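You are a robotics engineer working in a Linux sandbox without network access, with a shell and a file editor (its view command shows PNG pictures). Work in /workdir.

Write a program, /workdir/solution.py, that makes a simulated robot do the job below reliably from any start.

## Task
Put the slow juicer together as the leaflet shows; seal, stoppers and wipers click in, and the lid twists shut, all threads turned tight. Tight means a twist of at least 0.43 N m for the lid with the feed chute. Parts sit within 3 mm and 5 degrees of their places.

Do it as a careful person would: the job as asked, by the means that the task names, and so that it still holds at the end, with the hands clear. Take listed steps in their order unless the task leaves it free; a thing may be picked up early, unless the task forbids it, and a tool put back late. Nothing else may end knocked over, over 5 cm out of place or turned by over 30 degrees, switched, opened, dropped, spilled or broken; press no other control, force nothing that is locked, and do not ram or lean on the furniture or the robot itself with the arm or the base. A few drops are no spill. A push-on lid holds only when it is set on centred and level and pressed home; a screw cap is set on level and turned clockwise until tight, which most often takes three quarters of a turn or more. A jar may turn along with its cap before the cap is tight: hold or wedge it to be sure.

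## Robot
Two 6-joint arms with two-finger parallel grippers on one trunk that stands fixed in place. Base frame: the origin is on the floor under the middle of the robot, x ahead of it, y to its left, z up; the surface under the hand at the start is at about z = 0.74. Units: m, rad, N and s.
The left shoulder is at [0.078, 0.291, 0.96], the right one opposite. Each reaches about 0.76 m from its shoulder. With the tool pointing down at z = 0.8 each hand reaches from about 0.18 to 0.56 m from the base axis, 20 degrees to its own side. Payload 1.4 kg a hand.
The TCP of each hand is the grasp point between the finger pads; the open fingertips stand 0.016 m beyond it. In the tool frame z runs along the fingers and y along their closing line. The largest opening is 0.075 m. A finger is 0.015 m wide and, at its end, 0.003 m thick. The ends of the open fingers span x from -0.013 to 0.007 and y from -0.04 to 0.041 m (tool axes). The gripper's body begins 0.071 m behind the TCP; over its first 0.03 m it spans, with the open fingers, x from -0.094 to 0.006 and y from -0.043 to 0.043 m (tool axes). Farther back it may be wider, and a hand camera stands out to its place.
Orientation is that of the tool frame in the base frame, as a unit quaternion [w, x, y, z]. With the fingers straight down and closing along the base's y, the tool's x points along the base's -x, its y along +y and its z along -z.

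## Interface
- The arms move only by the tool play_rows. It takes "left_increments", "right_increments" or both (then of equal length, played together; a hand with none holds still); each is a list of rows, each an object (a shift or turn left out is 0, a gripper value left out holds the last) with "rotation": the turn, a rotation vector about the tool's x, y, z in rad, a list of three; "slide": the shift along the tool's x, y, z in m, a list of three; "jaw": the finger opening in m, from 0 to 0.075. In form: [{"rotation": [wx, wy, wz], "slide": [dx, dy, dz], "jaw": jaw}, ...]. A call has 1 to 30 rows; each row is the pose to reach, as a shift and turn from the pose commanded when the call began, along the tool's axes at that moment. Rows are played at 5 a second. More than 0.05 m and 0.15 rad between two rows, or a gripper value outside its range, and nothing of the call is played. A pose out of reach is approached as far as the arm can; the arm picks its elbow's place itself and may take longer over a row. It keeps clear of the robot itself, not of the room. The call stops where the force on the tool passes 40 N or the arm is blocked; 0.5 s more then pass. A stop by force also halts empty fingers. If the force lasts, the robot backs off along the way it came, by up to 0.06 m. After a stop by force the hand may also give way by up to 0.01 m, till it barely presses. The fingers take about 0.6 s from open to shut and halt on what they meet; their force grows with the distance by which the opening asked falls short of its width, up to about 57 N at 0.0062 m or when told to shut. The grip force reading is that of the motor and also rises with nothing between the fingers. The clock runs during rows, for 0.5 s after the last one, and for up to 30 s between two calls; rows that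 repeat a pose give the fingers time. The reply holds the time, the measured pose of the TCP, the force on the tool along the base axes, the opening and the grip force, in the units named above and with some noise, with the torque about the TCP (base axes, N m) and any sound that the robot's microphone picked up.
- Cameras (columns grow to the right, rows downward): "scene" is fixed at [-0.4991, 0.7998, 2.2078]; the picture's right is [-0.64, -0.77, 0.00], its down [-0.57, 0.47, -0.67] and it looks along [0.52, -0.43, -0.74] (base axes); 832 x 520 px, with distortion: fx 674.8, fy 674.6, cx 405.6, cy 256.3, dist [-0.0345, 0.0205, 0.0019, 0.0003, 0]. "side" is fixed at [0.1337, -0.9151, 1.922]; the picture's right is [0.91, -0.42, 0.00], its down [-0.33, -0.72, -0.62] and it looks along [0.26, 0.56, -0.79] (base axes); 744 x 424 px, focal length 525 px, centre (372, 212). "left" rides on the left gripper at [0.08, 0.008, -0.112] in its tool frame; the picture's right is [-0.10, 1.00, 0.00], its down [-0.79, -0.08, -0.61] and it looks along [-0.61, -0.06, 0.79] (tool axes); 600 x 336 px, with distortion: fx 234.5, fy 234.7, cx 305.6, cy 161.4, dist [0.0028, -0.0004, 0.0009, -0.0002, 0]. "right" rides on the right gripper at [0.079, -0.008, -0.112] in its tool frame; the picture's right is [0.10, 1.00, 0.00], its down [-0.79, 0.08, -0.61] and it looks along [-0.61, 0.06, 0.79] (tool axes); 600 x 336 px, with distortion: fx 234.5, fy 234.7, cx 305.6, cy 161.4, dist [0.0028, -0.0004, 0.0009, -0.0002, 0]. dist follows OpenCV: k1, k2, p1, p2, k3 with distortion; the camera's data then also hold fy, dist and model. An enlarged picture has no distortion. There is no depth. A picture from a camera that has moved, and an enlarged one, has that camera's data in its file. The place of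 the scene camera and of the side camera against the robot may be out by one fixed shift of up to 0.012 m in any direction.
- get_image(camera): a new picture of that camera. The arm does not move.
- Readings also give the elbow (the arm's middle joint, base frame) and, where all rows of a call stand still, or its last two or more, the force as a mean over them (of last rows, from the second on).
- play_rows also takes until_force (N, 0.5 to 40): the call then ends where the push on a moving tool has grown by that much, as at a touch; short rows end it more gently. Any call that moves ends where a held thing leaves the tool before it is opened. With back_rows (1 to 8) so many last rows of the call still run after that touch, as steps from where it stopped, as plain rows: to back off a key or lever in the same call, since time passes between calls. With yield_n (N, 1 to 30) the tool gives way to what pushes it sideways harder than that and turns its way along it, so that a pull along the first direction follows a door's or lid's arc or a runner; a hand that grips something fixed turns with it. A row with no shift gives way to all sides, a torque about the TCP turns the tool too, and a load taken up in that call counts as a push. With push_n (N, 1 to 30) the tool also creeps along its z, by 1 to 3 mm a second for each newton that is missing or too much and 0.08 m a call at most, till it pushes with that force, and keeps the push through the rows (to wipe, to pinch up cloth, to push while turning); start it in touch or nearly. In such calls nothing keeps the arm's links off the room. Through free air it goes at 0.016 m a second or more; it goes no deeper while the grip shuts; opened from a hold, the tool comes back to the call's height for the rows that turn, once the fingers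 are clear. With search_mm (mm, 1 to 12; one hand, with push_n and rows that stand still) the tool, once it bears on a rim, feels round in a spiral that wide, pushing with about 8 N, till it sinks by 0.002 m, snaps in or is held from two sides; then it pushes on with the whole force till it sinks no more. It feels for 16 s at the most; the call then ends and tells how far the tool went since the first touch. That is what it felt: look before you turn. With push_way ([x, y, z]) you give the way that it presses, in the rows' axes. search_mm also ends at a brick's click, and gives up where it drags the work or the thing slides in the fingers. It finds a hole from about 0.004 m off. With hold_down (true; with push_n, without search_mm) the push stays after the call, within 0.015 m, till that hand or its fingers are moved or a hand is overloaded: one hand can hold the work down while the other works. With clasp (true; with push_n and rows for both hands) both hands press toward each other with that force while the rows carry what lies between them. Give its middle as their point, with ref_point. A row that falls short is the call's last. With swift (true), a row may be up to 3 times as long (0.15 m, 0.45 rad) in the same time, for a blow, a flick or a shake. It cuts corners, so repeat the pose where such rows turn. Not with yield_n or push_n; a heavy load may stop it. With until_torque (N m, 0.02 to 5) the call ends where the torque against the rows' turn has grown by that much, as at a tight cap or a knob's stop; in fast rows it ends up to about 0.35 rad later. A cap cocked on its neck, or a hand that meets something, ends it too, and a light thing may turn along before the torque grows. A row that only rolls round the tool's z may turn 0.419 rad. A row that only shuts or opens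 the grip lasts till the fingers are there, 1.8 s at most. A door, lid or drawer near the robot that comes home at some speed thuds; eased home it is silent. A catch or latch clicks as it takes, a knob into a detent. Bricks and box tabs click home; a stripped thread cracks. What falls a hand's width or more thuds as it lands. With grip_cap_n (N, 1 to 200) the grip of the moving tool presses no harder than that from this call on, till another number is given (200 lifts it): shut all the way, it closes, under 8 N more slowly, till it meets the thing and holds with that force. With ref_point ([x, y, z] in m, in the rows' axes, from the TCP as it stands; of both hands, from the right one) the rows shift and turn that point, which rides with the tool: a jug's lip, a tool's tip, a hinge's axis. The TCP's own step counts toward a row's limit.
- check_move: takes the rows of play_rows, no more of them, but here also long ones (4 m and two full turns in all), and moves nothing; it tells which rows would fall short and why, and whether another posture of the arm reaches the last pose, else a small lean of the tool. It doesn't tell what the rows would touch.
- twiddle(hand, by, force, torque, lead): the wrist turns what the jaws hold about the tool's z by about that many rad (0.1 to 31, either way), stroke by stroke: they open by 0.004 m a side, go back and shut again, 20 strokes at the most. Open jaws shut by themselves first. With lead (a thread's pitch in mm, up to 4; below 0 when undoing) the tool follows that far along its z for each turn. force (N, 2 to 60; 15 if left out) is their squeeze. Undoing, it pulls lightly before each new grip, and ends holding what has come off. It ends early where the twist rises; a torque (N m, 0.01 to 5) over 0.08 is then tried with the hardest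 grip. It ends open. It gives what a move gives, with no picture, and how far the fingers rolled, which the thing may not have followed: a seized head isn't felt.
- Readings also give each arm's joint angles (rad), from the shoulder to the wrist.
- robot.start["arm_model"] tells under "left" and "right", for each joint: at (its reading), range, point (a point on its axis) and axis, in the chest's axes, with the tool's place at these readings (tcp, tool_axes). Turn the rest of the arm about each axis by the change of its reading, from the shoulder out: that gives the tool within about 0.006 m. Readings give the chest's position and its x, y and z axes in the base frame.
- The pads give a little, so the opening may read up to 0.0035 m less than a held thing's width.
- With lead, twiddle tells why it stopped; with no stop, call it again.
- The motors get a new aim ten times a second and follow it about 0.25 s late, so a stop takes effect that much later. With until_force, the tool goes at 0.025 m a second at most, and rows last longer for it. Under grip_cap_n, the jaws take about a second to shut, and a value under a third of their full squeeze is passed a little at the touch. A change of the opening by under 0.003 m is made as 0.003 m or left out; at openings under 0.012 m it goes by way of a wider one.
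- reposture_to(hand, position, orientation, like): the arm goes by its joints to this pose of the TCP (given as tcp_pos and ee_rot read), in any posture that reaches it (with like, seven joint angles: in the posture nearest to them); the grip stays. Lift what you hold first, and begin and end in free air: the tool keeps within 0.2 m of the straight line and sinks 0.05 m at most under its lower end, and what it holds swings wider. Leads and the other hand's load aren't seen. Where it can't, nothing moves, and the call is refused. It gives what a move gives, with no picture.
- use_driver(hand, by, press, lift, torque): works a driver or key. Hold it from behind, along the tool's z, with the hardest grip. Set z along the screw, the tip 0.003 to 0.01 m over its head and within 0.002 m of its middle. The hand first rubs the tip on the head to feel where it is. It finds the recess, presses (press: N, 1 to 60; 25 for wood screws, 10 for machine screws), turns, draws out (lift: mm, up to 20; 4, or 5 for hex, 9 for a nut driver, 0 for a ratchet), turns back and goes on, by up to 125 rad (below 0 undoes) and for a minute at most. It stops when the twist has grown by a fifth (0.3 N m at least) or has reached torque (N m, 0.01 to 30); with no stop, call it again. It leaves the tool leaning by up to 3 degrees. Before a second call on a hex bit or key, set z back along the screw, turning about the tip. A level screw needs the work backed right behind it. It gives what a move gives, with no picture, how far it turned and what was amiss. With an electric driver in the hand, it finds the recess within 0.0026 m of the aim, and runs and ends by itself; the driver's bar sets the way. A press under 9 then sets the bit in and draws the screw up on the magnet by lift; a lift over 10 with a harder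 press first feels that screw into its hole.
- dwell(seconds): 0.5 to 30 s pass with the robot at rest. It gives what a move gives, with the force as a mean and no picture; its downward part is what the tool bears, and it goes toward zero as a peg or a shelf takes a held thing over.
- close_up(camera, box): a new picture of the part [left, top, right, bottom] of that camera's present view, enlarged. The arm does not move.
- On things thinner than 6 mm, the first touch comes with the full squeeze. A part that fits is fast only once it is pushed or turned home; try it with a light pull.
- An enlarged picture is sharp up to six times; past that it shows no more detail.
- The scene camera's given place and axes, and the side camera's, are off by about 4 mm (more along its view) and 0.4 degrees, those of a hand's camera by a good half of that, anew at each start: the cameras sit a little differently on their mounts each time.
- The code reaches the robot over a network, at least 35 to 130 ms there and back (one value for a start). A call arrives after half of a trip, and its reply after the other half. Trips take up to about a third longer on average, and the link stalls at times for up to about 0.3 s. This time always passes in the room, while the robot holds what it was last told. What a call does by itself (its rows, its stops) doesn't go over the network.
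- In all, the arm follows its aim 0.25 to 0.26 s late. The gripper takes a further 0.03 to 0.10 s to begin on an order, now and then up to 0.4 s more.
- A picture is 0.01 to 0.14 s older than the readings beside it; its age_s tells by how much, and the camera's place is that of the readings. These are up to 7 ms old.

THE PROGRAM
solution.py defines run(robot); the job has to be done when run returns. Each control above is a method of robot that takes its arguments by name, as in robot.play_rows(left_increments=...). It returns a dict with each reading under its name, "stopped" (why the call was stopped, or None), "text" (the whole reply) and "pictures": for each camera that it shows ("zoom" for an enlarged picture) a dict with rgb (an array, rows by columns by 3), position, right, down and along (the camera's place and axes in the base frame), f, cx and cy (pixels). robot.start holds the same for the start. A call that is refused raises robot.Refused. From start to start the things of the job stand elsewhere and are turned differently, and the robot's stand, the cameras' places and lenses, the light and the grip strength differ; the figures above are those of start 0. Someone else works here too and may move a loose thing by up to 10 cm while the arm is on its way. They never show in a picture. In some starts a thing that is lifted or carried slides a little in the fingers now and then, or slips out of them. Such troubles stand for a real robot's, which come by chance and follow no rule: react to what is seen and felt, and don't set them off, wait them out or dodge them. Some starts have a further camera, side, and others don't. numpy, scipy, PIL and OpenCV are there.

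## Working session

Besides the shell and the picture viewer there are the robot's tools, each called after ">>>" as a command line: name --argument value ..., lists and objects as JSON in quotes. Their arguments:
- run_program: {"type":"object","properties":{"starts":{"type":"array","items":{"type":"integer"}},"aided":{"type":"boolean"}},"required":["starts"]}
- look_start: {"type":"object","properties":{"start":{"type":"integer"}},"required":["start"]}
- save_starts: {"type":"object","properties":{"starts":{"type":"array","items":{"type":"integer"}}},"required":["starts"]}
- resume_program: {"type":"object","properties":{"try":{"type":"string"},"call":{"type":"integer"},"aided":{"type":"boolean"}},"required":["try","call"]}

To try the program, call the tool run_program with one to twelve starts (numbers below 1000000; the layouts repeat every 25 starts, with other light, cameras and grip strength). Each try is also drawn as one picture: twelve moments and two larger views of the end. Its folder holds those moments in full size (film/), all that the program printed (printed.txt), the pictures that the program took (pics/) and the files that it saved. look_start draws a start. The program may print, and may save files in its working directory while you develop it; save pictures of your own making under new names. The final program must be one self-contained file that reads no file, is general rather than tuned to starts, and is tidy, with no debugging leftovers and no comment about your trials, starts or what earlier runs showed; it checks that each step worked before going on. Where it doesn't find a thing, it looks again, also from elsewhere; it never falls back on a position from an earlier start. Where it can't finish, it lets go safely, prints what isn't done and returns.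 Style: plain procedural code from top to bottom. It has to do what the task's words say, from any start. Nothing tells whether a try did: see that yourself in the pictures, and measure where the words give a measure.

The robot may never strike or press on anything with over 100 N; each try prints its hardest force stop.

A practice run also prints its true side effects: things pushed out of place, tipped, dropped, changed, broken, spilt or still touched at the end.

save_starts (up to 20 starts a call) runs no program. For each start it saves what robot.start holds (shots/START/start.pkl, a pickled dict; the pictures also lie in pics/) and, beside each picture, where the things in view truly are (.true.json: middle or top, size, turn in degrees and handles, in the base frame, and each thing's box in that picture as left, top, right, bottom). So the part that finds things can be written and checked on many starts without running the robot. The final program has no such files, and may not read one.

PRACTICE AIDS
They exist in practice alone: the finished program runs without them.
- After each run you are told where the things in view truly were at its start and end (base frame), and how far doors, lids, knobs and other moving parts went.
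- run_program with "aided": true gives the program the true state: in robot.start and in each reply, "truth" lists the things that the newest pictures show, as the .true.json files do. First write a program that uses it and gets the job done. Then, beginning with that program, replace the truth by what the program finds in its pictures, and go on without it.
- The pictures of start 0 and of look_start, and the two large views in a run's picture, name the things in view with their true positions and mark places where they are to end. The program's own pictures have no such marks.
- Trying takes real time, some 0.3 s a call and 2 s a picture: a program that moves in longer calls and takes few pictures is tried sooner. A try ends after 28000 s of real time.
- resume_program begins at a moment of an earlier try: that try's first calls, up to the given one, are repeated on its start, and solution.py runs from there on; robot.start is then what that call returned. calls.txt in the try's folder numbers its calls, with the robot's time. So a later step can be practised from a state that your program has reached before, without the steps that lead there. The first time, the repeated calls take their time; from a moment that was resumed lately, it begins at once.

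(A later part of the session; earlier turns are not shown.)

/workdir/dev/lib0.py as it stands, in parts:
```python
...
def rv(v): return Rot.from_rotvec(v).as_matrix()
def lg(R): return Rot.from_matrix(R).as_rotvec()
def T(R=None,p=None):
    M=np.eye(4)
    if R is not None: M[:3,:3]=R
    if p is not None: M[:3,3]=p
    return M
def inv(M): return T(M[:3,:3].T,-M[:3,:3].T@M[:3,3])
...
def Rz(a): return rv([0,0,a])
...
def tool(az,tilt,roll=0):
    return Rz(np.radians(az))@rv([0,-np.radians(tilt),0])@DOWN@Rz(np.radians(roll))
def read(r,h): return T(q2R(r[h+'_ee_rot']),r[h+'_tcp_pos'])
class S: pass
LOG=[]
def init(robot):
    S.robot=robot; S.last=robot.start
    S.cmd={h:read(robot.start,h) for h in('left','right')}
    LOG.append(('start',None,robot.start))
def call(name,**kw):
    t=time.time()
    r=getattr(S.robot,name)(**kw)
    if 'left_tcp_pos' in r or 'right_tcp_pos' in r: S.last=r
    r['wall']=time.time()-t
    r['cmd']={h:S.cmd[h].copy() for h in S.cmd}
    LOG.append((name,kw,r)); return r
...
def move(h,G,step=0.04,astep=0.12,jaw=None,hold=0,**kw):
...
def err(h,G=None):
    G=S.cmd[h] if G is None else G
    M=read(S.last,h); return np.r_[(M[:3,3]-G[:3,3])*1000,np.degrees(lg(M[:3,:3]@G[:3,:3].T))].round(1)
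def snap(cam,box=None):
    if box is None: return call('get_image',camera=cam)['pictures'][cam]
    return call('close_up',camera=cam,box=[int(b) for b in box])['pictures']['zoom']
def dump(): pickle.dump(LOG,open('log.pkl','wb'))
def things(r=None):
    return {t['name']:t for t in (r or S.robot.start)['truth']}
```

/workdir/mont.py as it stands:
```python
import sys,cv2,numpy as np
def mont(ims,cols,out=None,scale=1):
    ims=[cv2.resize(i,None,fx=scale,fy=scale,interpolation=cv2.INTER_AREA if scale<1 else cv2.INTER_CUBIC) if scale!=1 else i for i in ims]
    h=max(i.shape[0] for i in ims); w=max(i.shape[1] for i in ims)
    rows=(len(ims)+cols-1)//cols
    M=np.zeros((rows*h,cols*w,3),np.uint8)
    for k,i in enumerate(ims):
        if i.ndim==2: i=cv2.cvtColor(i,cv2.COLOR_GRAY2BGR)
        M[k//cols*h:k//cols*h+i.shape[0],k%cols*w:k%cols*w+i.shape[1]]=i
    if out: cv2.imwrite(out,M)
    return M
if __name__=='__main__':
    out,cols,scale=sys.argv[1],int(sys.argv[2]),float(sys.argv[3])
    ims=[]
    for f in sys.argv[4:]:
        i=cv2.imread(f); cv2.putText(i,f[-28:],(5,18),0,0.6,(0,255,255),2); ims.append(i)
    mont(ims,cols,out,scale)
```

>>> run_program --starts '[0]' --aided true

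```text
start 0: the program ran to its end; ended at 5 s after 14 calls; force stops 0; side effects: none; picture: runs/003_start0/film.png
truly, at the start (base frame, m): juicer motor base middle [0.48, -0.04, 0.827], turned -92.0 degrees; juice beaker middle [0.487, -0.286, 0.795], turned 78.0 degrees; foam sieve middle [0.368, -0.368, 0.762], turned -6.0 degrees; pulp cup middle [0.504, -0.394, 0.8], turned -70.0 degrees; cleaning brush middle [0.299, -0.323, 0.765], turned -1.0 degrees; juicing drum middle [0.6, 0.338, 0.786], turned -89.0 degrees; wiper frame middle [0.433, 0.473, 0.77], turned -174.0 degrees; steel strainer middle [0.413, 0.258, 0.777], turned -66.0 degrees; auger middle [0.488, -0.503, 0.773], turned -91.0 degrees; feed funnel middle [0.636, -0.443, 0.766], turned 179.0 degrees; food pusher middle [0.31, -0.529, 0.797], turned 96.0 degrees; shaft seal middle [0.326, 0.475, 0.76], turned 78.0 degrees; juice stopper middle [0.331, 0.358, 0.761], turned -53.0 degrees; pulp stopper middle [0.304, 0.157, 0.754], turned 69.0 degrees; silicone wiper middle [0.317, 0.275, 0.775], turned -89.0 degrees; silicone wiper middle [0.318, 0.22, 0.775], turned -89.0 degrees
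truly, at the end (base frame, m): juicer motor base middle [0.48, -0.04, 0.827], turned -92.0 degrees; juice beaker middle [0.487, -0.286, 0.795], turned 78.0 degrees; foam sieve middle [0.368, -0.368, 0.762], turned -6.0 degrees; pulp cup middle [0.504, -0.394, 0.8], turned -70.0 degrees; cleaning brush middle [0.299, -0.323, 0.765], turned -1.0 degrees; juicing drum middle [0.6, 0.338, 0.786], turned -89.0 degrees; wiper frame middle [0.433, 0.473, 0.77], turned -174.0 degrees; steel strainer middle [0.413, 0.258, 0.777], turned -66.0 degrees; auger middle [0.488, -0.503, 0.773], turned -91.0 degrees; feed funnel middle [0.636, -0.443, 0.766], turned 179.0 degrees; food pusher middle [0.31, -0.529, 0.797], turned 96.0 degrees; shaft seal middle [0.326, 0.475, 0.76], turned 78.0 degrees; juice stopper middle [0.331, 0.358, 0.761], turned -53.0 degrees; pulp stopper middle [0.304, 0.157, 0.754], turned 69.0 degrees; silicone wiper middle [0.317, 0.275, 0.775], turned -89.0 degrees; silicone wiper middle [0.318, 0.22, 0.775], turned -89.0 degrees
', 'right_moment', 'right_opening', 'right_gripper_force', 'right_joint angles', 'right_elbow', "left joints allow a turn about the tool's z of", 'chest position', 'chest axes', 'truth', 'pictures', 'wall', 'cmd']) dict_keys([]) 1.0239622592926025 [-14.9  -9.5   1.1  -0.1   0.5  -0.1]
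t: 3.0
left_tcp_pos: [0.5364, 0.2601, 1.0466]
left_ee_rot: [0.21, 0.001, 0.978, -0.001]
left_ft_force: [-5.1, -0.5, -2.3]
left_moment: [0.01, -0.04, 0.0]
left_opening: 0.075
left_gripper_force: 0.0
left_joint angles: [0.087, 0.822, 0.0, 0.38, 1.518, 1.606, 0.079]
left_elbow: [0.272, 0.2809, 1.1399]
left hand out of reach, approached as far as the arm can: row 1 (row 1: joint 4 at its end (1 is at the shoulder); short by 0.034 m and 0.0 rad)
right_tcp_pos: [0.2686, -0.4537, 1.0115]
right_ee_rot: [-0.001, 0.001, 1.0, -0.007]
right_ft_force: [0.5, 0.8, 0.3]
right_moment: [-0.03, 0.0, -0.01]
right_opening: 0.075
right_gripper_force: 0.1
right_joint angles: [-0.541, 0.089, 0.0, 1.607, 1.44, 1.583, -0.539]
right_elbow: [0.0969, -0.3221, 1.2231]
left joints allow a turn about the tool's z of: [2.094, -1.92]
chest position: [-0.0002, 0.0001, 0.96]
chest axes: [[1.0, 0.0, 0.0], [0.0, 1.0, 0.0], [0.0, 0.0, 1.0]] [-123.6   10.1   26.6   -0.1    0.8   -0.1]
left hand would fall short: row 1, 2, 3, 4 (row 1: joint 4 at its end (1 is at the shoulder); short by 0.01 m and 0.105 rad; no clear posture reaches the last pose from here)
t: 5.1
left_tcp_pos: [0.5369, 0.2602, 1.0481]
left_ee_rot: [0.211, 0.001, 0.977, -0.001]
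left_ft_force: [-2.4, -0.2, -1.4]
left_mean force: [-3.33, 0.09, -1.35]
left_moment: [0.01, 0.0, 0.02]
left_opening: 0.075
left_gripper_force: 0.0
left_joint angles: [0.087, 0.822, 0.0, 0.375, 1.52, 1.606, 0.079]
left_elbow: [0.272, 0.2809, 1.1399]
right_tcp_pos: [0.2686, -0.4537, 1.0115]
right_ee_rot: [-0.001, 0.001, 1.0, -0.007]
right_ft_force: [-0.7, 0.1, 0.4]
right_mean force: [-0.01, -0.07, 0.08]
right_moment: [0.03, 0.0, 0.03]
right_opening: 0.075
right_gripper_force: 0.1
right_joint angles: [-0.541, 0.089, 0.0, 1.607, 1.44, 1.583, -0.539]
right_elbow: [0.0969, -0.3221, 1.2231]
chest position: [-0.0002, 0.0001, 0.96]
chest axes: [[1.0, 0.0, 0.0], [0.0, 1.0, 0.0], [0.0, 0.0, 1.0]]
[('start', 0), ('play_rows', 1.02), ('play_rows', 0.36), ('get_image', 0.5), ('close_up', 0.28), ('close_up', 0.28), ('close_up', 0.26), ('close_up', 0.26), ('close_up', 0.25), ('close_up', 0.24), ('close_up', 0.26), ('close_up', 0.25), ('close_up', 0.26), ('check_move', 0.09), ('dwell', 0.7)]
```

```bash
cd /workdir; d=$(ls -d runs/* | tail -1); ls $d $d/pics; cat $d/printed.txt | cut -c1-900; cat $d/calls.txt | cut -c1-200
```

```text
runs/003_start0:
calls.txt
film
film.png
log.pkl
pics
printed.txt
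solution.py

runs/003_start0/pics:
000_left.json
000_left.png
000_right.json
000_right.png
000_scene.json
000_scene.png
000_side.json
000_side.png
003_left.json
003_left.png
004_zoom.json
004_zoom.png
005_zoom.json
005_zoom.png
006_zoom.json
006_zoom.png
007_zoom.json
007_zoom.png
008_zoom.json
008_zoom.png
009_zoom.json
009_zoom.png
010_zoom.json
010_zoom.png
011_zoom.json
011_zoom.png
012_zoom.json
012_zoom.png
/workdir/runs/003_start0 2
t: 2.2
left_tcp_pos: [0.5351, 0.2605, 1.0511]
left_ee_rot: [0.212, 0.001, 0.977, -0.001]
left_ft_force: [-5.2, 0.0, -3.0]
left_moment: [0.05, -0.11, 0.04]
left_opening: 0.075
left_gripper_force: 0.1
left_joint angles: [0.087, 0.813, 0.0, 0.379, 1.522, 1.604, 0.079]
left_elbow: [0.2711, 0.2809, 1.1421]
left hand out of reach, approached as far as the arm can: row 8 (row 8: joint 4 at its end (1 is at the shoulder); short by 0.019 m and 0.017 rad)
right_tcp_pos: [0.2686, -0.4537, 1.0115]
right_ee_rot: [-0.001, 0.001, 1.0, -0.007]
right_ft_force: [-0.1, -0.1, -0.7]
right_moment: [0.01, -0.02, -0.03]
right_opening: 0.075
right_gripper_force: 0.1
right_joint angles: [-0.541, 0.089, 0.0, 1.607, 1.44, 1.583, -0.539]
right_elbow: [0.0969, -0.3221, 1.2231]
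left joints allow a turn about the tool's z of: [2.094, -1.92]
chest position: [-0.0002, 0.0001, 0.96]
chest axes: [[1.0, 0.0, 0.0], [0.0, 1.0, 0.0], [0.0, 0.0, 1.0]]
dict_keys(['stopped', 'text', 't', 'left_tcp_pos', 'left_ee_rot', 'left_ft_force', 'left_moment', 'left_opening', 'left_gripper_force', 'left_joint angles', 'left_elbow', 'left hand out of reach, approached as far as the arm can', 'right_tcp_pos', 'right_ee_rot', 'right_ft_force', 'right_moment', 'right_opening', 'right_gripper_force', 'right_joint angles', 'right_elbow', "left joints allow a turn about the tool's z of", 'chest position', 'chest axes', 'truth', 'pictures', 'wall', 'cmd']) dict_keys([]) 1.0239622592926025 [-14.9  -9.5   1.1  -0.1   0.5  -0.1]
t: 3.0
left_tcp_pos: [0.5364, 0.2601, 1.0466]
left_ee_rot: [0.21, 0.001, 0.978, -0.001]
left_ft_force: [-5.1, -0.5, -2.3]
left_moment: [0.01, -0.04, 0.0]
left_opening: 0.075
left_gripper_force: 0.0
left_joint angles: [0.087, 0.822, 0.0, 0.38, 1.518, 1.606, 0.079]
left_elbow: [0.272, 0.2809, 1.1399]
left hand out of reach, approached as far as the arm can: row 1 (row 1: joint 4 at its end (1 is at the shoulder); short by 0.034 m and 0.0 rad)
right_tcp_pos: [0.2686, -0.4537, 1.0115]
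right_ee_rot: [-0.001, 0.001, 1.0, -0.007]
right_ft_force: [0.5, 0.8, 0.3]
right_moment: [-0.03, 0.0, -0.01]
right_opening: 0.075
right_gripper_force: 0.1
right_joint angles: [-0.541, 0.089, 0.0, 1.607, 1.44, 1.583, -0.539]
right_elbow: [0.0969, -0.3221, 1.2231]
left joints allow a turn about the tool's z of: [2.094, -1.92]
chest position: [-0.0002, 0.0001, 0.96]
chest axes: [[1.0, 0.0, 0.0], [0.0, 1.0, 0.0], [0.0, 0.0, 1.0]] [-123.6   10.1   26.6   -0.1    0.8   -0.1]
left hand would fall short: row 1, 2, 3, 4 (row 1: joint 4 at its end (1 is at the shoulder); short by 0.01 m and 0.105 rad; no clear posture reaches the last pose from here)
t: 5.1
left_tcp_pos: [0.5369, 0.2602, 1.0481]
left_ee_rot: [0.211, 0.001, 0.977, -0.001]
left_ft_force: [-2.4, -0.2, -1.4]
left_mean force: [-3.33, 0.09, -1.35]
left_moment: [0.01, 0.0, 0.02]
left_opening: 0.075
left_gripper_force: 0.0
left_joint angles: [0.087, 0.822, 0.0, 0.375, 1.52, 1.606, 0.079]
left_elbow: [0.272, 0.2809, 1.1399]
right_tcp_pos: [0.2686, -0.4537, 1.0115]
right_ee_rot: [-0.001, 0.001, 1.0, -0.007]
right_ft_force: [-0.7, 0.1, 0.4]
right_mean force: [-0.01, -0.07, 0.08]
right_moment: [0.03, 0.0, 0.03]
right_opening: 0.075
right_gripper_force: 0.1
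right_joint angles: [-0.541, 0.089, 0.0, 1.607, 1.44, 1.583, -0.539]
right_elbow: [0.0969, -0.3221, 1.2231]
chest position: [-0.0002, 0.0001, 0.96]
chest axes: [[1.0, 0.0, 0.0], [0.0, 1.0, 0.0], [0.0, 0.0, 1.0]]
[('start', 0), ('play_rows', 1.02), ('play_rows', 0.36), ('get_image', 0.5), ('close_up', 0.28), ('close_up', 0.28), ('close_up', 0.26), ('close_up', 0.26), ('close_up', 0.25), ('close_up', 0.24), ('close_up', 0.26), ('close_up', 0.25), ('close_up', 0.26), ('check_move', 0.09), ('dwell', 0.7)]
1 2.2 s play_rows
2 3.0 s play_rows
3 3.0 s get_image
4 3.0 s close_up
5 3.1 s close_up
6 3.1 s close_up
7 3.2 s close_up
8 3.3 s close_up
9 3.3 s close_up
10 3.4 s close_up
11 3.4 s close_up
12 3.5 s close_up
13 3.5 s check_move
14 5.1 s dwell
```

```bash
cd /workdir; d=runs/003_start0; python3 mont.py v/a.png 3 0.8 $d/pics/003_left.png $d/pics/00[4-9]_zoom.png $d/pics/01[0-1]_zoom.png; cat $d/pics/004_zoom.json
```

```text
{"position": [0.4179, 0.2683, 1.1165], "right": [0.0905, 0.9951, 0.0395], "down": [0.4655, -0.0774, 0.8817], "along": [0.8804, -0.0614, -0.4702], "f": 1255.8, "cx": 731.2, "cy": 756.8, "age_s": 0.032}
```

View /workdir/v/a.png

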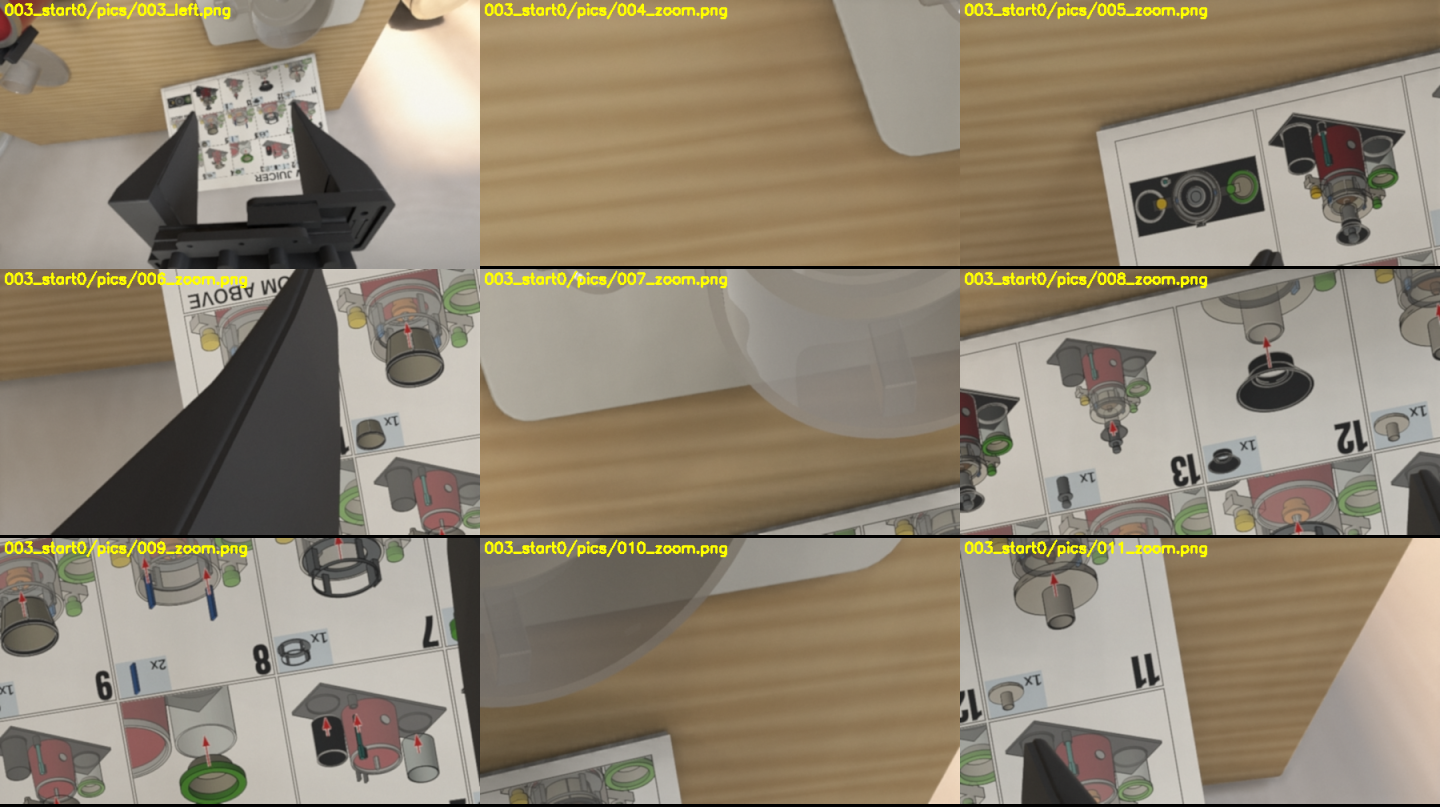

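```bash
cd /workdir; cat >> dev/lib0.py <<'EOF'
def mosaic(cam,box,z=6):
    p0=S.robot.start['pictures'][cam]; H,W=p0['rgb'].shape[:2]
    w,h=int(np.ceil(W/z)),int(np.ceil(H/z)); tiles=[]
    for y in range(box[1],box[3],h-6):
        for x in range(box[0],box[2],w-6):
            x=min(x,W-w); y=min(y,H-h)
            tiles.append(snap(cam,[x,y,x+w,y+h]))
    f=tiles[0]['f']; cx=max(t['cx']*f/t['f'] for t in tiles); cy=max(t['cy']*f/t['f'] for t in tiles)
    Wd=int(max(cx+(t['rgb'].shape[1]-t['cx'])*f/t['f'] for t in tiles)); Hd=int(max(cy+(t['rgb'].shape[0]-t['cy'])*f/t['f'] for t in tiles))
    out=np.zeros((Hd,Wd,3),np.uint8)
    for t in tiles:
        s=f/t['f']; A=np.array([[s,0,cx-s*t['cx']],[0,s,cy-s*t['cy']]])
        m=cv2.warpAffine(np.ones(t['rgb'].shape[:2],np.uint8)*255,A,(Wd,Hd))==255
        out[m]=cv2.warpAffine(t['rgb'],A,(Wd,Hd),flags=cv2.INTER_CUBIC,borderMode=cv2.BORDER_REPLICATE)[m]
    p=dict(tiles[0]); p.update(rgb=out,cx=cx,cy=cy); return p
EOF
cat > dev/e1.py <<'EOF'
def run(robot):
    init(robot)
    out={'truth':robot.start['truth']}
    out['scene']=mosaic('scene',[130,110,600,500])
    cv2.imwrite('mos.png',out['scene']['rgb'][...,::-1])
    pickle.dump(out,open('mos.pkl','wb'))
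EOF
cat dev/lib0.py dev/e1.py > solution.py
```

```text
(no output)
```

>>> run_program --starts '[2]' --aided true

```text
start 2: the program ran to its end; ended at 2 s after 20 calls; force stops 0; side effects: none; picture: runs/004_start2/film.png
truly, at the start (base frame, m): juicer motor base middle [0.513, -0.074, 0.827], turned 1.0 degrees; juice beaker middle [0.35, -0.291, 0.795], turned 158.0 degrees; foam sieve middle [0.336, -0.463, 0.762], turned -93.0 degrees; pulp cup middle [0.435, -0.428, 0.8], turned -174.0 degrees; cleaning brush middle [0.275, -0.372, 0.765], turned -3.0 degrees; juicing drum middle [0.527, 0.302, 0.786], turned -91.0 degrees; wiper frame middle [0.367, 0.39, 0.77], turned -91.0 degrees; steel strainer middle [0.354, 0.158, 0.777], turned -111.0 degrees; auger middle [0.477, -0.615, 0.772], turned -131.0 degrees; feed funnel middle [0.658, -0.541, 0.762], turned -105.0 degrees; food pusher middle [0.292, -0.586, 0.797], turned 25.0 degrees; shaft seal middle [0.23, 0.419, 0.76], turned -114.0 degrees; juice stopper middle [0.252, 0.158, 0.761], turned 117.0 degrees; pulp stopper middle [0.251, 0.307, 0.761], turned -91.0 degrees; silicone wiper middle [0.242, 0.247, 0.775], turned -91.0 degrees; silicone wiper middle [0.241, 0.192, 0.775], turned -91.0 degrees
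truly, at the end (base frame, m): juicer motor base middle [0.513, -0.074, 0.827], turned 1.0 degrees; juice beaker middle [0.35, -0.291, 0.795], turned 158.0 degrees; foam sieve middle [0.336, -0.463, 0.762], turned -93.0 degrees; pulp cup middle [0.435, -0.428, 0.8], turned -174.0 degrees; cleaning brush middle [0.275, -0.372, 0.765], turned -3.0 degrees; juicing drum middle [0.527, 0.302, 0.786], turned -91.0 degrees; wiper frame middle [0.367, 0.39, 0.77], turned -91.0 degrees; steel strainer middle [0.354, 0.158, 0.777], turned -111.0 degrees; auger middle [0.477, -0.615, 0.772], turned -131.0 degrees; feed funnel middle [0.658, -0.541, 0.762], turned -105.0 degrees; food pusher middle [0.292, -0.586, 0.797], turned 25.0 degrees; shaft seal middle [0.23, 0.419, 0.76], turned -114.0 degrees; juice stopper middle [0.252, 0.158, 0.761], turned 117.0 degrees; pulp stopper middle [0.251, 0.307, 0.761], turned -91.0 degrees; silicone wiper middle [0.242, 0.247, 0.775], turned -91.0 degrees; silicone wiper middle [0.241, 0.192, 0.775], turned -91.0 degrees
```

```bash
cd /workdir; d=$(ls -d runs/* | tail -1); python3 - <<EOF
import cv2
m=cv2.imread('$d/mos.png'); print(m.shape)
cv2.imwrite('v/a.png',cv2.resize(m,None,fx=0.45,fy=0.45,interpolation=cv2.INTER_AREA))
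EOF
```

```text
(2415, 3175, 3)
```

View /workdir/v/a.png

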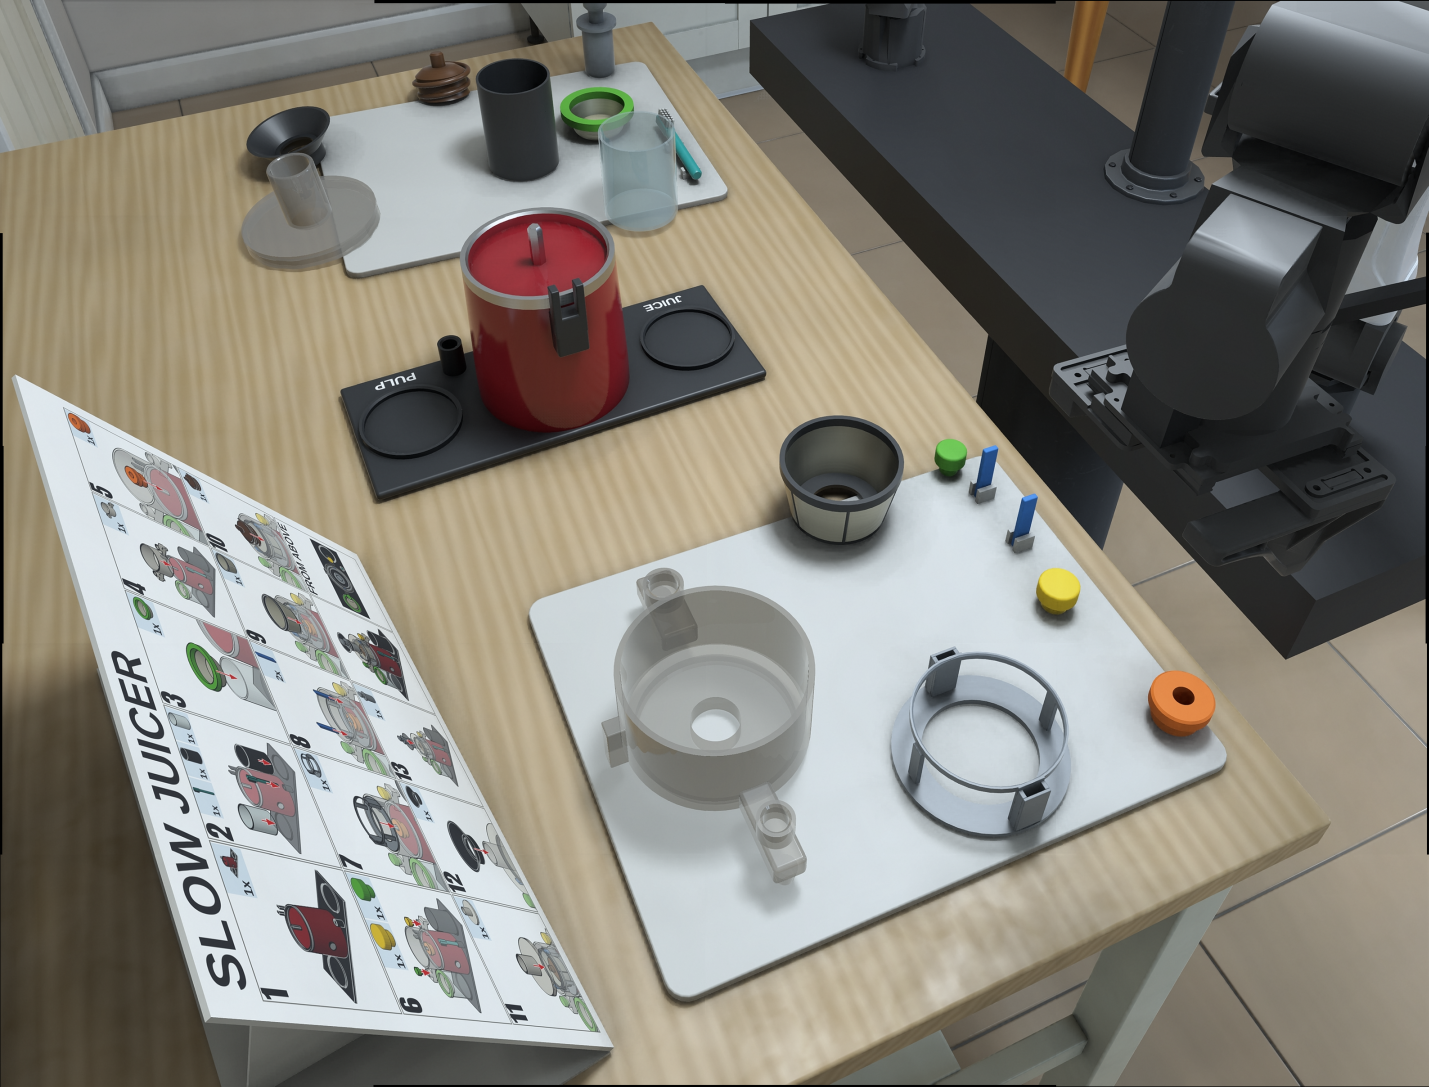

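```bash
cd /workdir; python3 - <<EOF
import cv2,numpy as np
m=cv2.imread('runs/004_start2/mos.png')
src=np.float32([[207,1019],[15,376],[357,556],[612,1049]])/0.45
H=cv2.getPerspectiveTransform(src,np.float32([[0,0],[1900,0],[1900,1340],[0,1340]]))
cv2.imwrite('v/leaf.png',cv2.warpPerspective(m,H,(1900,1340),flags=cv2.INTER_CUBIC)[150:])
EOF
```

```text
(no output)
```

View /workdir/v/leaf.png

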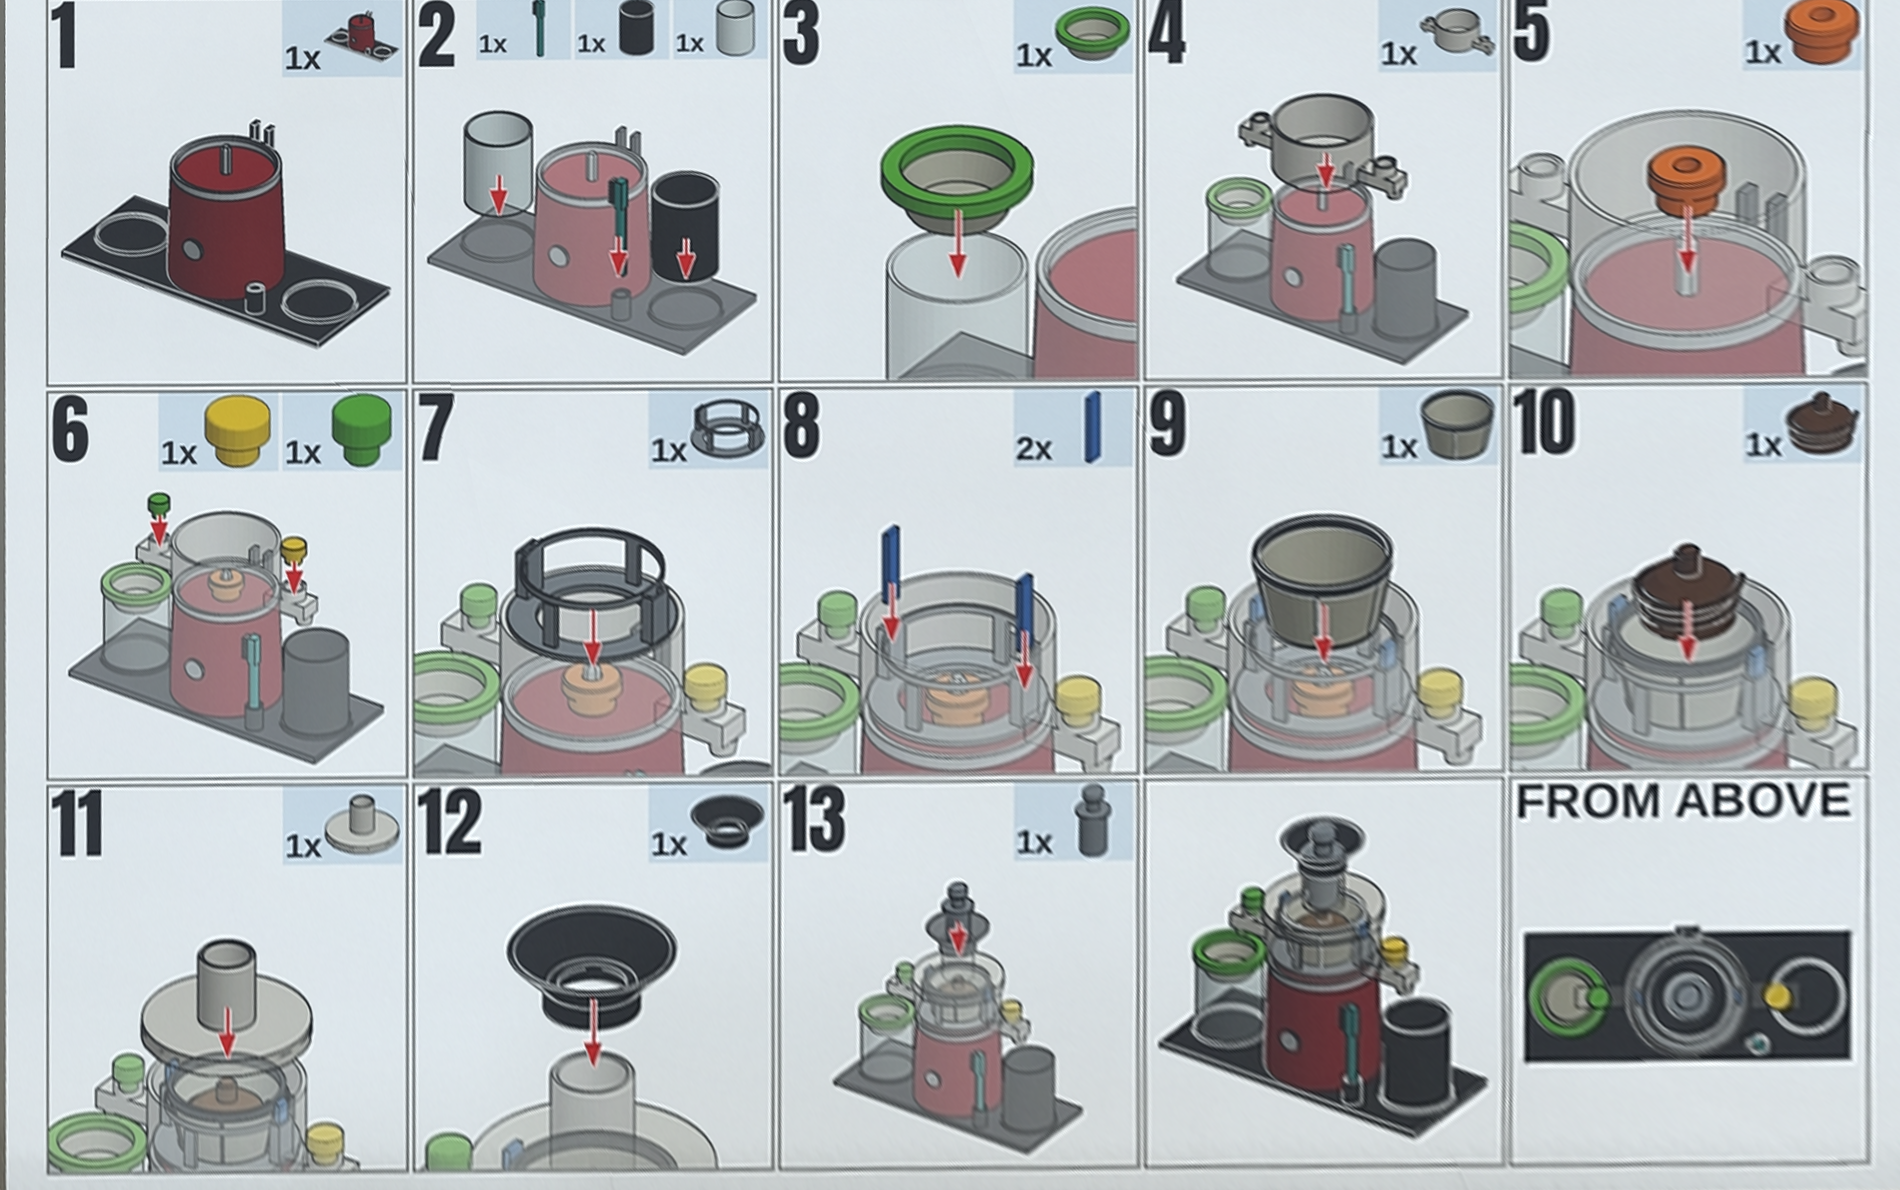

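```bash
cd /workdir
cat >> dev/lib0.py <<'EOF'
SH={'left':np.array([0.06,0.3,0.96]),'right':np.array([0.06,-0.3,0.96])}
LO=np.array([-2.5,-1.5359,0.26,-1.5359,-1.5359,-2.0595]); HI=np.array([2.5,2.0595,3.054,1.5359,1.5359,2.0595])
def Ry(a): return rv([0,a,0])
def Rx(a): return rv([a,0,0])
def fk(h,q):
    R1=Rz(q[0]); p=SH[h]+R1@[0.02,0,0]
    R2=R1@Ry(q[1]); e=p+R2@[0,0,0.264]
    R3=R2@Ry(q[2]); w=e+R3@[-0.06,0,0.245]
    R4=R3@Ry(q[3]); c=w+R4@[0,0,0.0739]
    R=R4@Rx(q[4])@Rz(q[5])
    return T(R,c+R@[0.044,0,0.1664])
def ik(h,G):
    R=G[:3,:3]; c=G[:3,3]-R@[0.044,0,0.1664]-SH[h]
    a=np.arctan2(c[1],c[0]); L=Rz(-a)@R
    q5=-np.arcsin(np.clip(L[1,2],-1,1)); s=np.arctan2(L[0,2],L[2,2])%(2*np.pi)
    M=(Ry(s)@Rx(q5)).T@L; q6=np.arctan2(M[1,0],M[0,0])
    u=np.hypot(c[0],c[1])-0.02-0.0739*np.sin(s); v=c[2]-0.0739*np.cos(s)
    l2=np.hypot(0.06,0.245); k=(u*u+v*v-0.264**2-l2**2)/(2*0.264*l2)
    if abs(k)>1: return None
    b=np.arccos(k); q2=np.arctan2(u,v)-np.arctan2(l2*np.sin(b),0.264+l2*np.cos(b)); q3=b+np.arctan2(0.06,0.245)
    return np.array([a,q2,q3,s-q2-q3,q5,q6])
def ok(h,G,m=0.03):
    q=ik(h,G); return q is not None and np.all(q>LO+m) and np.all(q<HI-m)
def qread(r,h):
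    q=np.array(r[h+'_joint angles']); s=-1 if h=='left' else 1
    return np.array([s*q[0],q[1],q[3],q[4],s*(np.pi/2-q[5]),s*q[6]])
def azim(h,p): return np.degrees(np.arctan2(p[1]-SH[h][1],p[0]-SH[h][0]))
def show(h,tag=''):
    r=S.last; print(tag,'t',r['t'],'p',r[h+'_tcp_pos'],'err',err(h),'F',r[h+'_ft_force'],'M',r[h+'_moment'],'jaw',r[h+'_opening'],r[h+'_gripper_force'],r['stopped'] or '',[ (k,v) for k,v in r.items() if not k.startswith(('left_','right_','chest')) and k not in('t','text','truth','pictures','wall','cmd','stopped') and 'joints allow' not in k] or '')
def jaw(h,w,n=1,**kw): return call('play_rows',**{h+'_increments':[{'jaw':w}]*n},**kw)
EOF
cat > /tmp/t.py <<'EOF'
exec(open('/workdir/dev/lib0.py').read())
for s in range(0,20,4):
    d=pickle.load(open(f'/workdir/shots/{s}/start.pkl','rb'))
    for h in SH:
        q=qread(d,h); G=read(d,h); D=inv(G)@fk(h,q)
        print(h,q,ik(h,G)-q,D[:3,3]*1000,np.degrees(lg(D[:3,:3])))
EOF
python3 /tmp/t.py
```

```text
left [-0.482   0.18    1.494   1.463  -0.0088 -0.483 ] [ 0.0005  0.0007 -0.0005  0.0007  0.0159 -0.0025] [-1.1765  2.3273  0.2557] [-0.7818 -0.4678  0.1726]
right [-0.541   0.089   1.607   1.44   -0.0122 -0.539 ] [ 0.0015  0.0013 -0.0007 -0.0005  0.0252  0.0014] [-1.6436  3.4166  0.3289] [-1.2378 -0.7477  0.0021]
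left [-0.733   0.232   1.424   1.47    0.0122 -0.724 ] [-0.0002 -0.0002  0.0015 -0.0007 -0.0255 -0.0011] [ 2.6407 -3.187  -1.0963] [1.1209 0.9402 0.0516]
right [0.433  0.089  1.595  1.454  0.0068 0.431 ] [-0.0001  0.0012 -0.0005 -0.0004 -0.0141 -0.0021] [-0.7222 -2.1312  0.0507] [ 0.7265 -0.349   0.1139]
left [-0.494   0.194   1.473   1.47    0.0032 -0.49  ] [ 0.0016  0.0006 -0.0012 -0.0001 -0.006   0.0016] [ 0.9709 -1.1982 -0.0339] [ 0.2865  0.198  -0.0004]
right [-0.464   0.098   1.595   1.447  -0.0092 -0.461 ] [ 0.0014  0.0005  0.0003 -0.0001  0.0199  0.0004] [-1.3117  2.6249  0.1837] [-1.0048 -0.5448  0.0576]
left [-0.499   0.208   1.457   1.475  -0.0088 -0.496 ] [-0.0002 -0.0005  0.0006 -0.0006  0.0168 -0.0012] [-1.3903  2.5549  0.318 ] [-0.8582 -0.4342  0.0578]
right [-0.527   0.091   1.599   1.449  -0.0102 -0.524 ] [-0.0003 -0.0004  0.0006 -0.0009  0.0199  0.0007] [-1.6277  2.9368  0.3353] [-1.0052 -0.5347 -0.0564]
left [-0.522   0.25    1.407   1.485   0.0092 -0.522 ] [-0.0006 -0.0019  0.0004 -0.0012 -0.0174 -0.0005] [ 1.434  -2.2998 -0.0233] [ 0.7892  0.6269 -0.0006]
right [-0.618   0.089   1.604   1.443  -0.0122 -0.614 ] [ 0.0007  0.0011 -0.0002  0.0011  0.0243  0.0007] [-2.3469  3.0496  0.4062] [-1.0749 -0.8926  0.0013]
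```

```bash
cd /workdir; sed -i 's|s\*(np.pi/2-q\[5\])|s*(q[5]-np.pi/2)|' dev/lib0.py; cat >> dev/lib0.py <<'EOF'
def proj(p,X):
    X=np.asarray(X,float)-p['position']; z=X@p['along']
    return np.stack([p['cx']+p['f']*(X@p['right'])/z,p['cy']+p['f']*(X@p['down'])/z],-1)
def zoom_at(cam,X,z=6):
    p0=S.robot.start['pictures'][cam]; H,W=p0['rgb'].shape[:2]
    if cam in SH:
        C=inv(read(S.robot.start,cam)); M=read(S.last,cam)@C
        p0=dict(p0); p0['position']=M[:3,:3]@p0['position']+M[:3,3]
        for k in('right','down','along'): p0[k]=M[:3,:3]@p0[k]
    u,v=proj(p0,X); w,h=int(np.ceil(W/z)),int(np.ceil(H/z))
    x=int(np.clip(u-w/2,0,W-w)); y=int(np.clip(v-h/2,0,H-h))
    return snap(cam,[x,y,x+w,y+h])
EOF
cat > dev/e1.py <<'EOF'
def run(robot):
    init(robot); h='right'
    b=np.array(things()['juicer motor base']['centre']); az=azim(h,b)
    move('left',T(tool(20,0),[0.25,0.4,1.0]))
    R=tool(az,10)
    move(h,T(R,[b[0],b[1],0.99]),jaw=0.04); show(h)
    move(h,T(R,[b[0],b[1],0.94]),step=0.02); show(h)
    snap(h); zoom_at('scene',[b[0],b[1],0.92]); zoom_at('side',[b[0],b[1],0.92])
    move(h,T(R,[b[0],b[1],0.912]),step=0.01); show(h)
    jaw(h,0.0); show(h)
    snap(h); zoom_at('scene',[b[0],b[1],0.92]); zoom_at('side',[b[0],b[1],0.92])
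    for k in range(1,7):
        move(h,T(R,[b[0],b[1],0.912+0.006*k]),step=0.003,hold=3); show(h); print(things(S.last)['juicer motor base'])
    zoom_at('scene',b,3); zoom_at('side',b,3)
    for k in range(1,5):
        move(h,T(Rz(-0.15*k)@R,[b[0]-0.015*k,b[1],0.948]),step=0.005,hold=3); show(h); snap('scene');  print(things(LOG[-1][2])['juicer motor base'])
    move(h,T(Rz(-0.6)@R,[b[0]-0.06,b[1],0.912]),step=0.005)
    jaw(h,0.04)
    move(h,T(Rz(-0.6)@R,[b[0]-0.06,b[1],0.99]))
    dump()
EOF
cat dev/lib0.py dev/e1.py > solution.py
```

```text
(no output)
```

>>> run_program --starts '[4]' --aided true

```text
start 4: the program ran to its end; ended at 32 s after 30 calls; force stops 0; side effects: none; picture: runs/005_start4/film.png
truly, at the start (base frame, m): juicer motor base middle [0.382, -0.102, 0.827], turned 4.0 degrees; juice beaker middle [0.348, -0.34, 0.795], turned 123.0 degrees; foam sieve middle [0.333, -0.471, 0.762], turned -84.0 degrees; pulp cup middle [0.439, -0.455, 0.8], turned 102.0 degrees; cleaning brush middle [0.258, -0.39, 0.765], turned 6.0 degrees; juicing drum middle [0.542, 0.295, 0.786], turned -89.0 degrees; wiper frame middle [0.379, 0.377, 0.77], turned -89.0 degrees; steel strainer middle [0.383, 0.217, 0.777], turned -89.0 degrees; auger middle [0.467, -0.566, 0.773], turned 179.0 degrees; feed funnel middle [0.596, -0.492, 0.766], turned -75.0 degrees; food pusher middle [0.367, -0.563, 0.797], turned -84.0 degrees; shaft seal middle [0.264, 0.405, 0.76], turned -89.0 degrees; juice stopper middle [0.338, 0.113, 0.751], turned 167.0 degrees; pulp stopper middle [0.299, 0.276, 0.761], turned 39.0 degrees; silicone wiper middle [0.259, 0.229, 0.775], turned -89.0 degrees; silicone wiper middle [0.261, 0.174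, 0.775], turned -89.0 degrees
truly, at the end (base frame, m): juicer motor base middle [0.345, -0.111, 0.827], turned -8.0 degrees; juice beaker middle [0.348, -0.34, 0.795], turned 123.0 degrees; foam sieve middle [0.333, -0.471, 0.762], turned -84.0 degrees; pulp cup middle [0.439, -0.455, 0.8], turned 102.0 degrees; cleaning brush middle [0.258, -0.39, 0.765], turned 6.0 degrees; juicing drum middle [0.542, 0.295, 0.786], turned -89.0 degrees; wiper frame middle [0.379, 0.377, 0.77], turned -89.0 degrees; steel strainer middle [0.383, 0.217, 0.777], turned -89.0 degrees; auger middle [0.467, -0.566, 0.773], turned 179.0 degrees; feed funnel middle [0.596, -0.492, 0.766], turned -75.0 degrees; food pusher middle [0.367, -0.563, 0.797], turned -84.0 degrees; shaft seal middle [0.264, 0.405, 0.76], turned -89.0 degrees; juice stopper middle [0.338, 0.113, 0.751], turned 167.0 degrees; pulp stopper middle [0.299, 0.276, 0.761], turned 39.0 degrees; silicone wiper middle [0.259, 0.229, 0.775], turned -89.0 degrees; silicone wiper middle [0.261, 0.174, 0.775], turned -89.0 degrees
 -7.4  0.3 -0.1  0.1] F [-5.3, -4.0, -6.2] M [0.04, -0.15, 0.08] jaw 0.0101 51.7  
{'name': 'juicer motor base', 'centre': [0.382, -0.102, 0.827], 'size': [0.35, 0.146, 0.175], 'yaw': 4.0, 'tilt': 0, 'foot_top_z': [0.74, 0.915]}
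 t 13.7 p [0.3812, -0.1023, 0.917] err [ -0.8  -0.3 -13.    0.1   0.1   0.3] F [-5.8, -4.8, -9.2] M [0.1, -0.26, 0.14] jaw 0.0101 50.6  
{'name': 'juicer motor base', 'centre': [0.382, -0.102, 0.827], 'size': [0.35, 0.146, 0.175], 'yaw': 4.0, 'tilt': 0, 'foot_top_z': [0.74, 0.915]}
 t 15.5 p [0.3815, -0.1025, 0.9173] err [ -0.5  -0.5 -18.7  -0.5   0.9   0.6] F [-4.4, -3.2, -10.5] M [0.13, -0.26, 0.14] jaw 0.0101 50.8  
{'name': 'juicer motor base', 'centre': [0.382, -0.102, 0.827], 'size': [0.35, 0.146, 0.175], 'yaw': 4.0, 'tilt': 0, 'foot_top_z': [0.74, 0.915]}
 t 17.1 p [0.381, -0.1028, 0.9175] err [ -1.   -0.8 -24.5  -0.6   1.1   0.7] F [-6.6, -4.5, -14.3] M [0.2, -0.31, 0.14] jaw 0.0101 50.8  
{'name': 'juicer motor base', 'centre': [0.382, -0.102, 0.827], 'size': [0.35, 0.146, 0.175], 'yaw': 4.0, 'tilt': 0, 'foot_top_z': [0.74, 0.915]}
 t 18.7 p [0.381, -0.1029, 0.9178] err [ -1.   -0.9 -30.2  -0.9   1.4   0.7] F [-7.3, -4.5, -17.3] M [0.19, -0.3, 0.14] jaw 0.0101 51.3  
{'name': 'juicer motor base', 'centre': [0.382, -0.102, 0.827], 'size': [0.35, 0.146, 0.175], 'yaw': 4.0, 'tilt': 0, 'foot_top_z': [0.74, 0.915]}
 t 21.1 p [0.3797, -0.1018, 0.9185] err [ 12.7   0.2 -29.5  -1.1   0.5   2.7] F [9.1, 1.8, -10.6] M [0.21, 0.28, 0.47] jaw 0.0106 51.0  
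{'name': 'juicer motor base', 'centre': [0.382, -0.102, 0.827], 'size': [0.35, 0.146, 0.175], 'yaw': 4.0, 'tilt': 0, 'foot_top_z': [0.74, 0.915]}
 t 23.3 p [0.3723, -0.1033, 0.9197] err [ 20.3  -1.3 -28.3  -1.1  -1.4   1. ] F [9.3, 1.4, -12.0] M [0.39, 0.12, 0.33] jaw 0.0112 50.8  
{'name': 'juicer motor base', 'centre': [0.376, -0.106, 0.828], 'size': [0.35, 0.146, 0.175], 'yaw': 1.0, 'tilt': 1, 'foot_top_z': [0.74, 0.917]}
 t 25.3 p [0.3585, -0.1049, 0.9202] err [ 21.5  -2.9 -27.8  -1.5  -1.2   0.2] F [10.5, 0.4, -12.4] M [0.37, 0.07, 0.28] jaw 0.0115 51.1  
{'name': 'juicer motor base', 'centre': [0.362, -0.108, 0.829], 'size': [0.35, 0.146, 0.175], 'yaw': -4.0, 'tilt': 1, 'foot_top_z': [0.74, 0.918]}
 t 27.5 p [0.3423, -0.1051, 0.9207] err [ 20.3  -3.1 -27.3  -2.   -1.3  -0.1] F [8.8, 0.1, -12.3] M [0.4, -0.04, 0.2] jaw 0.0115 51.2  
{'name': 'juicer motor base', 'centre': [0.346, -0.109, 0.829], 'size': [0.35, 0.146, 0.175], 'yaw': -8.0, 'tilt': 1, 'foot_top_z': [0.74, 0.918]}
```

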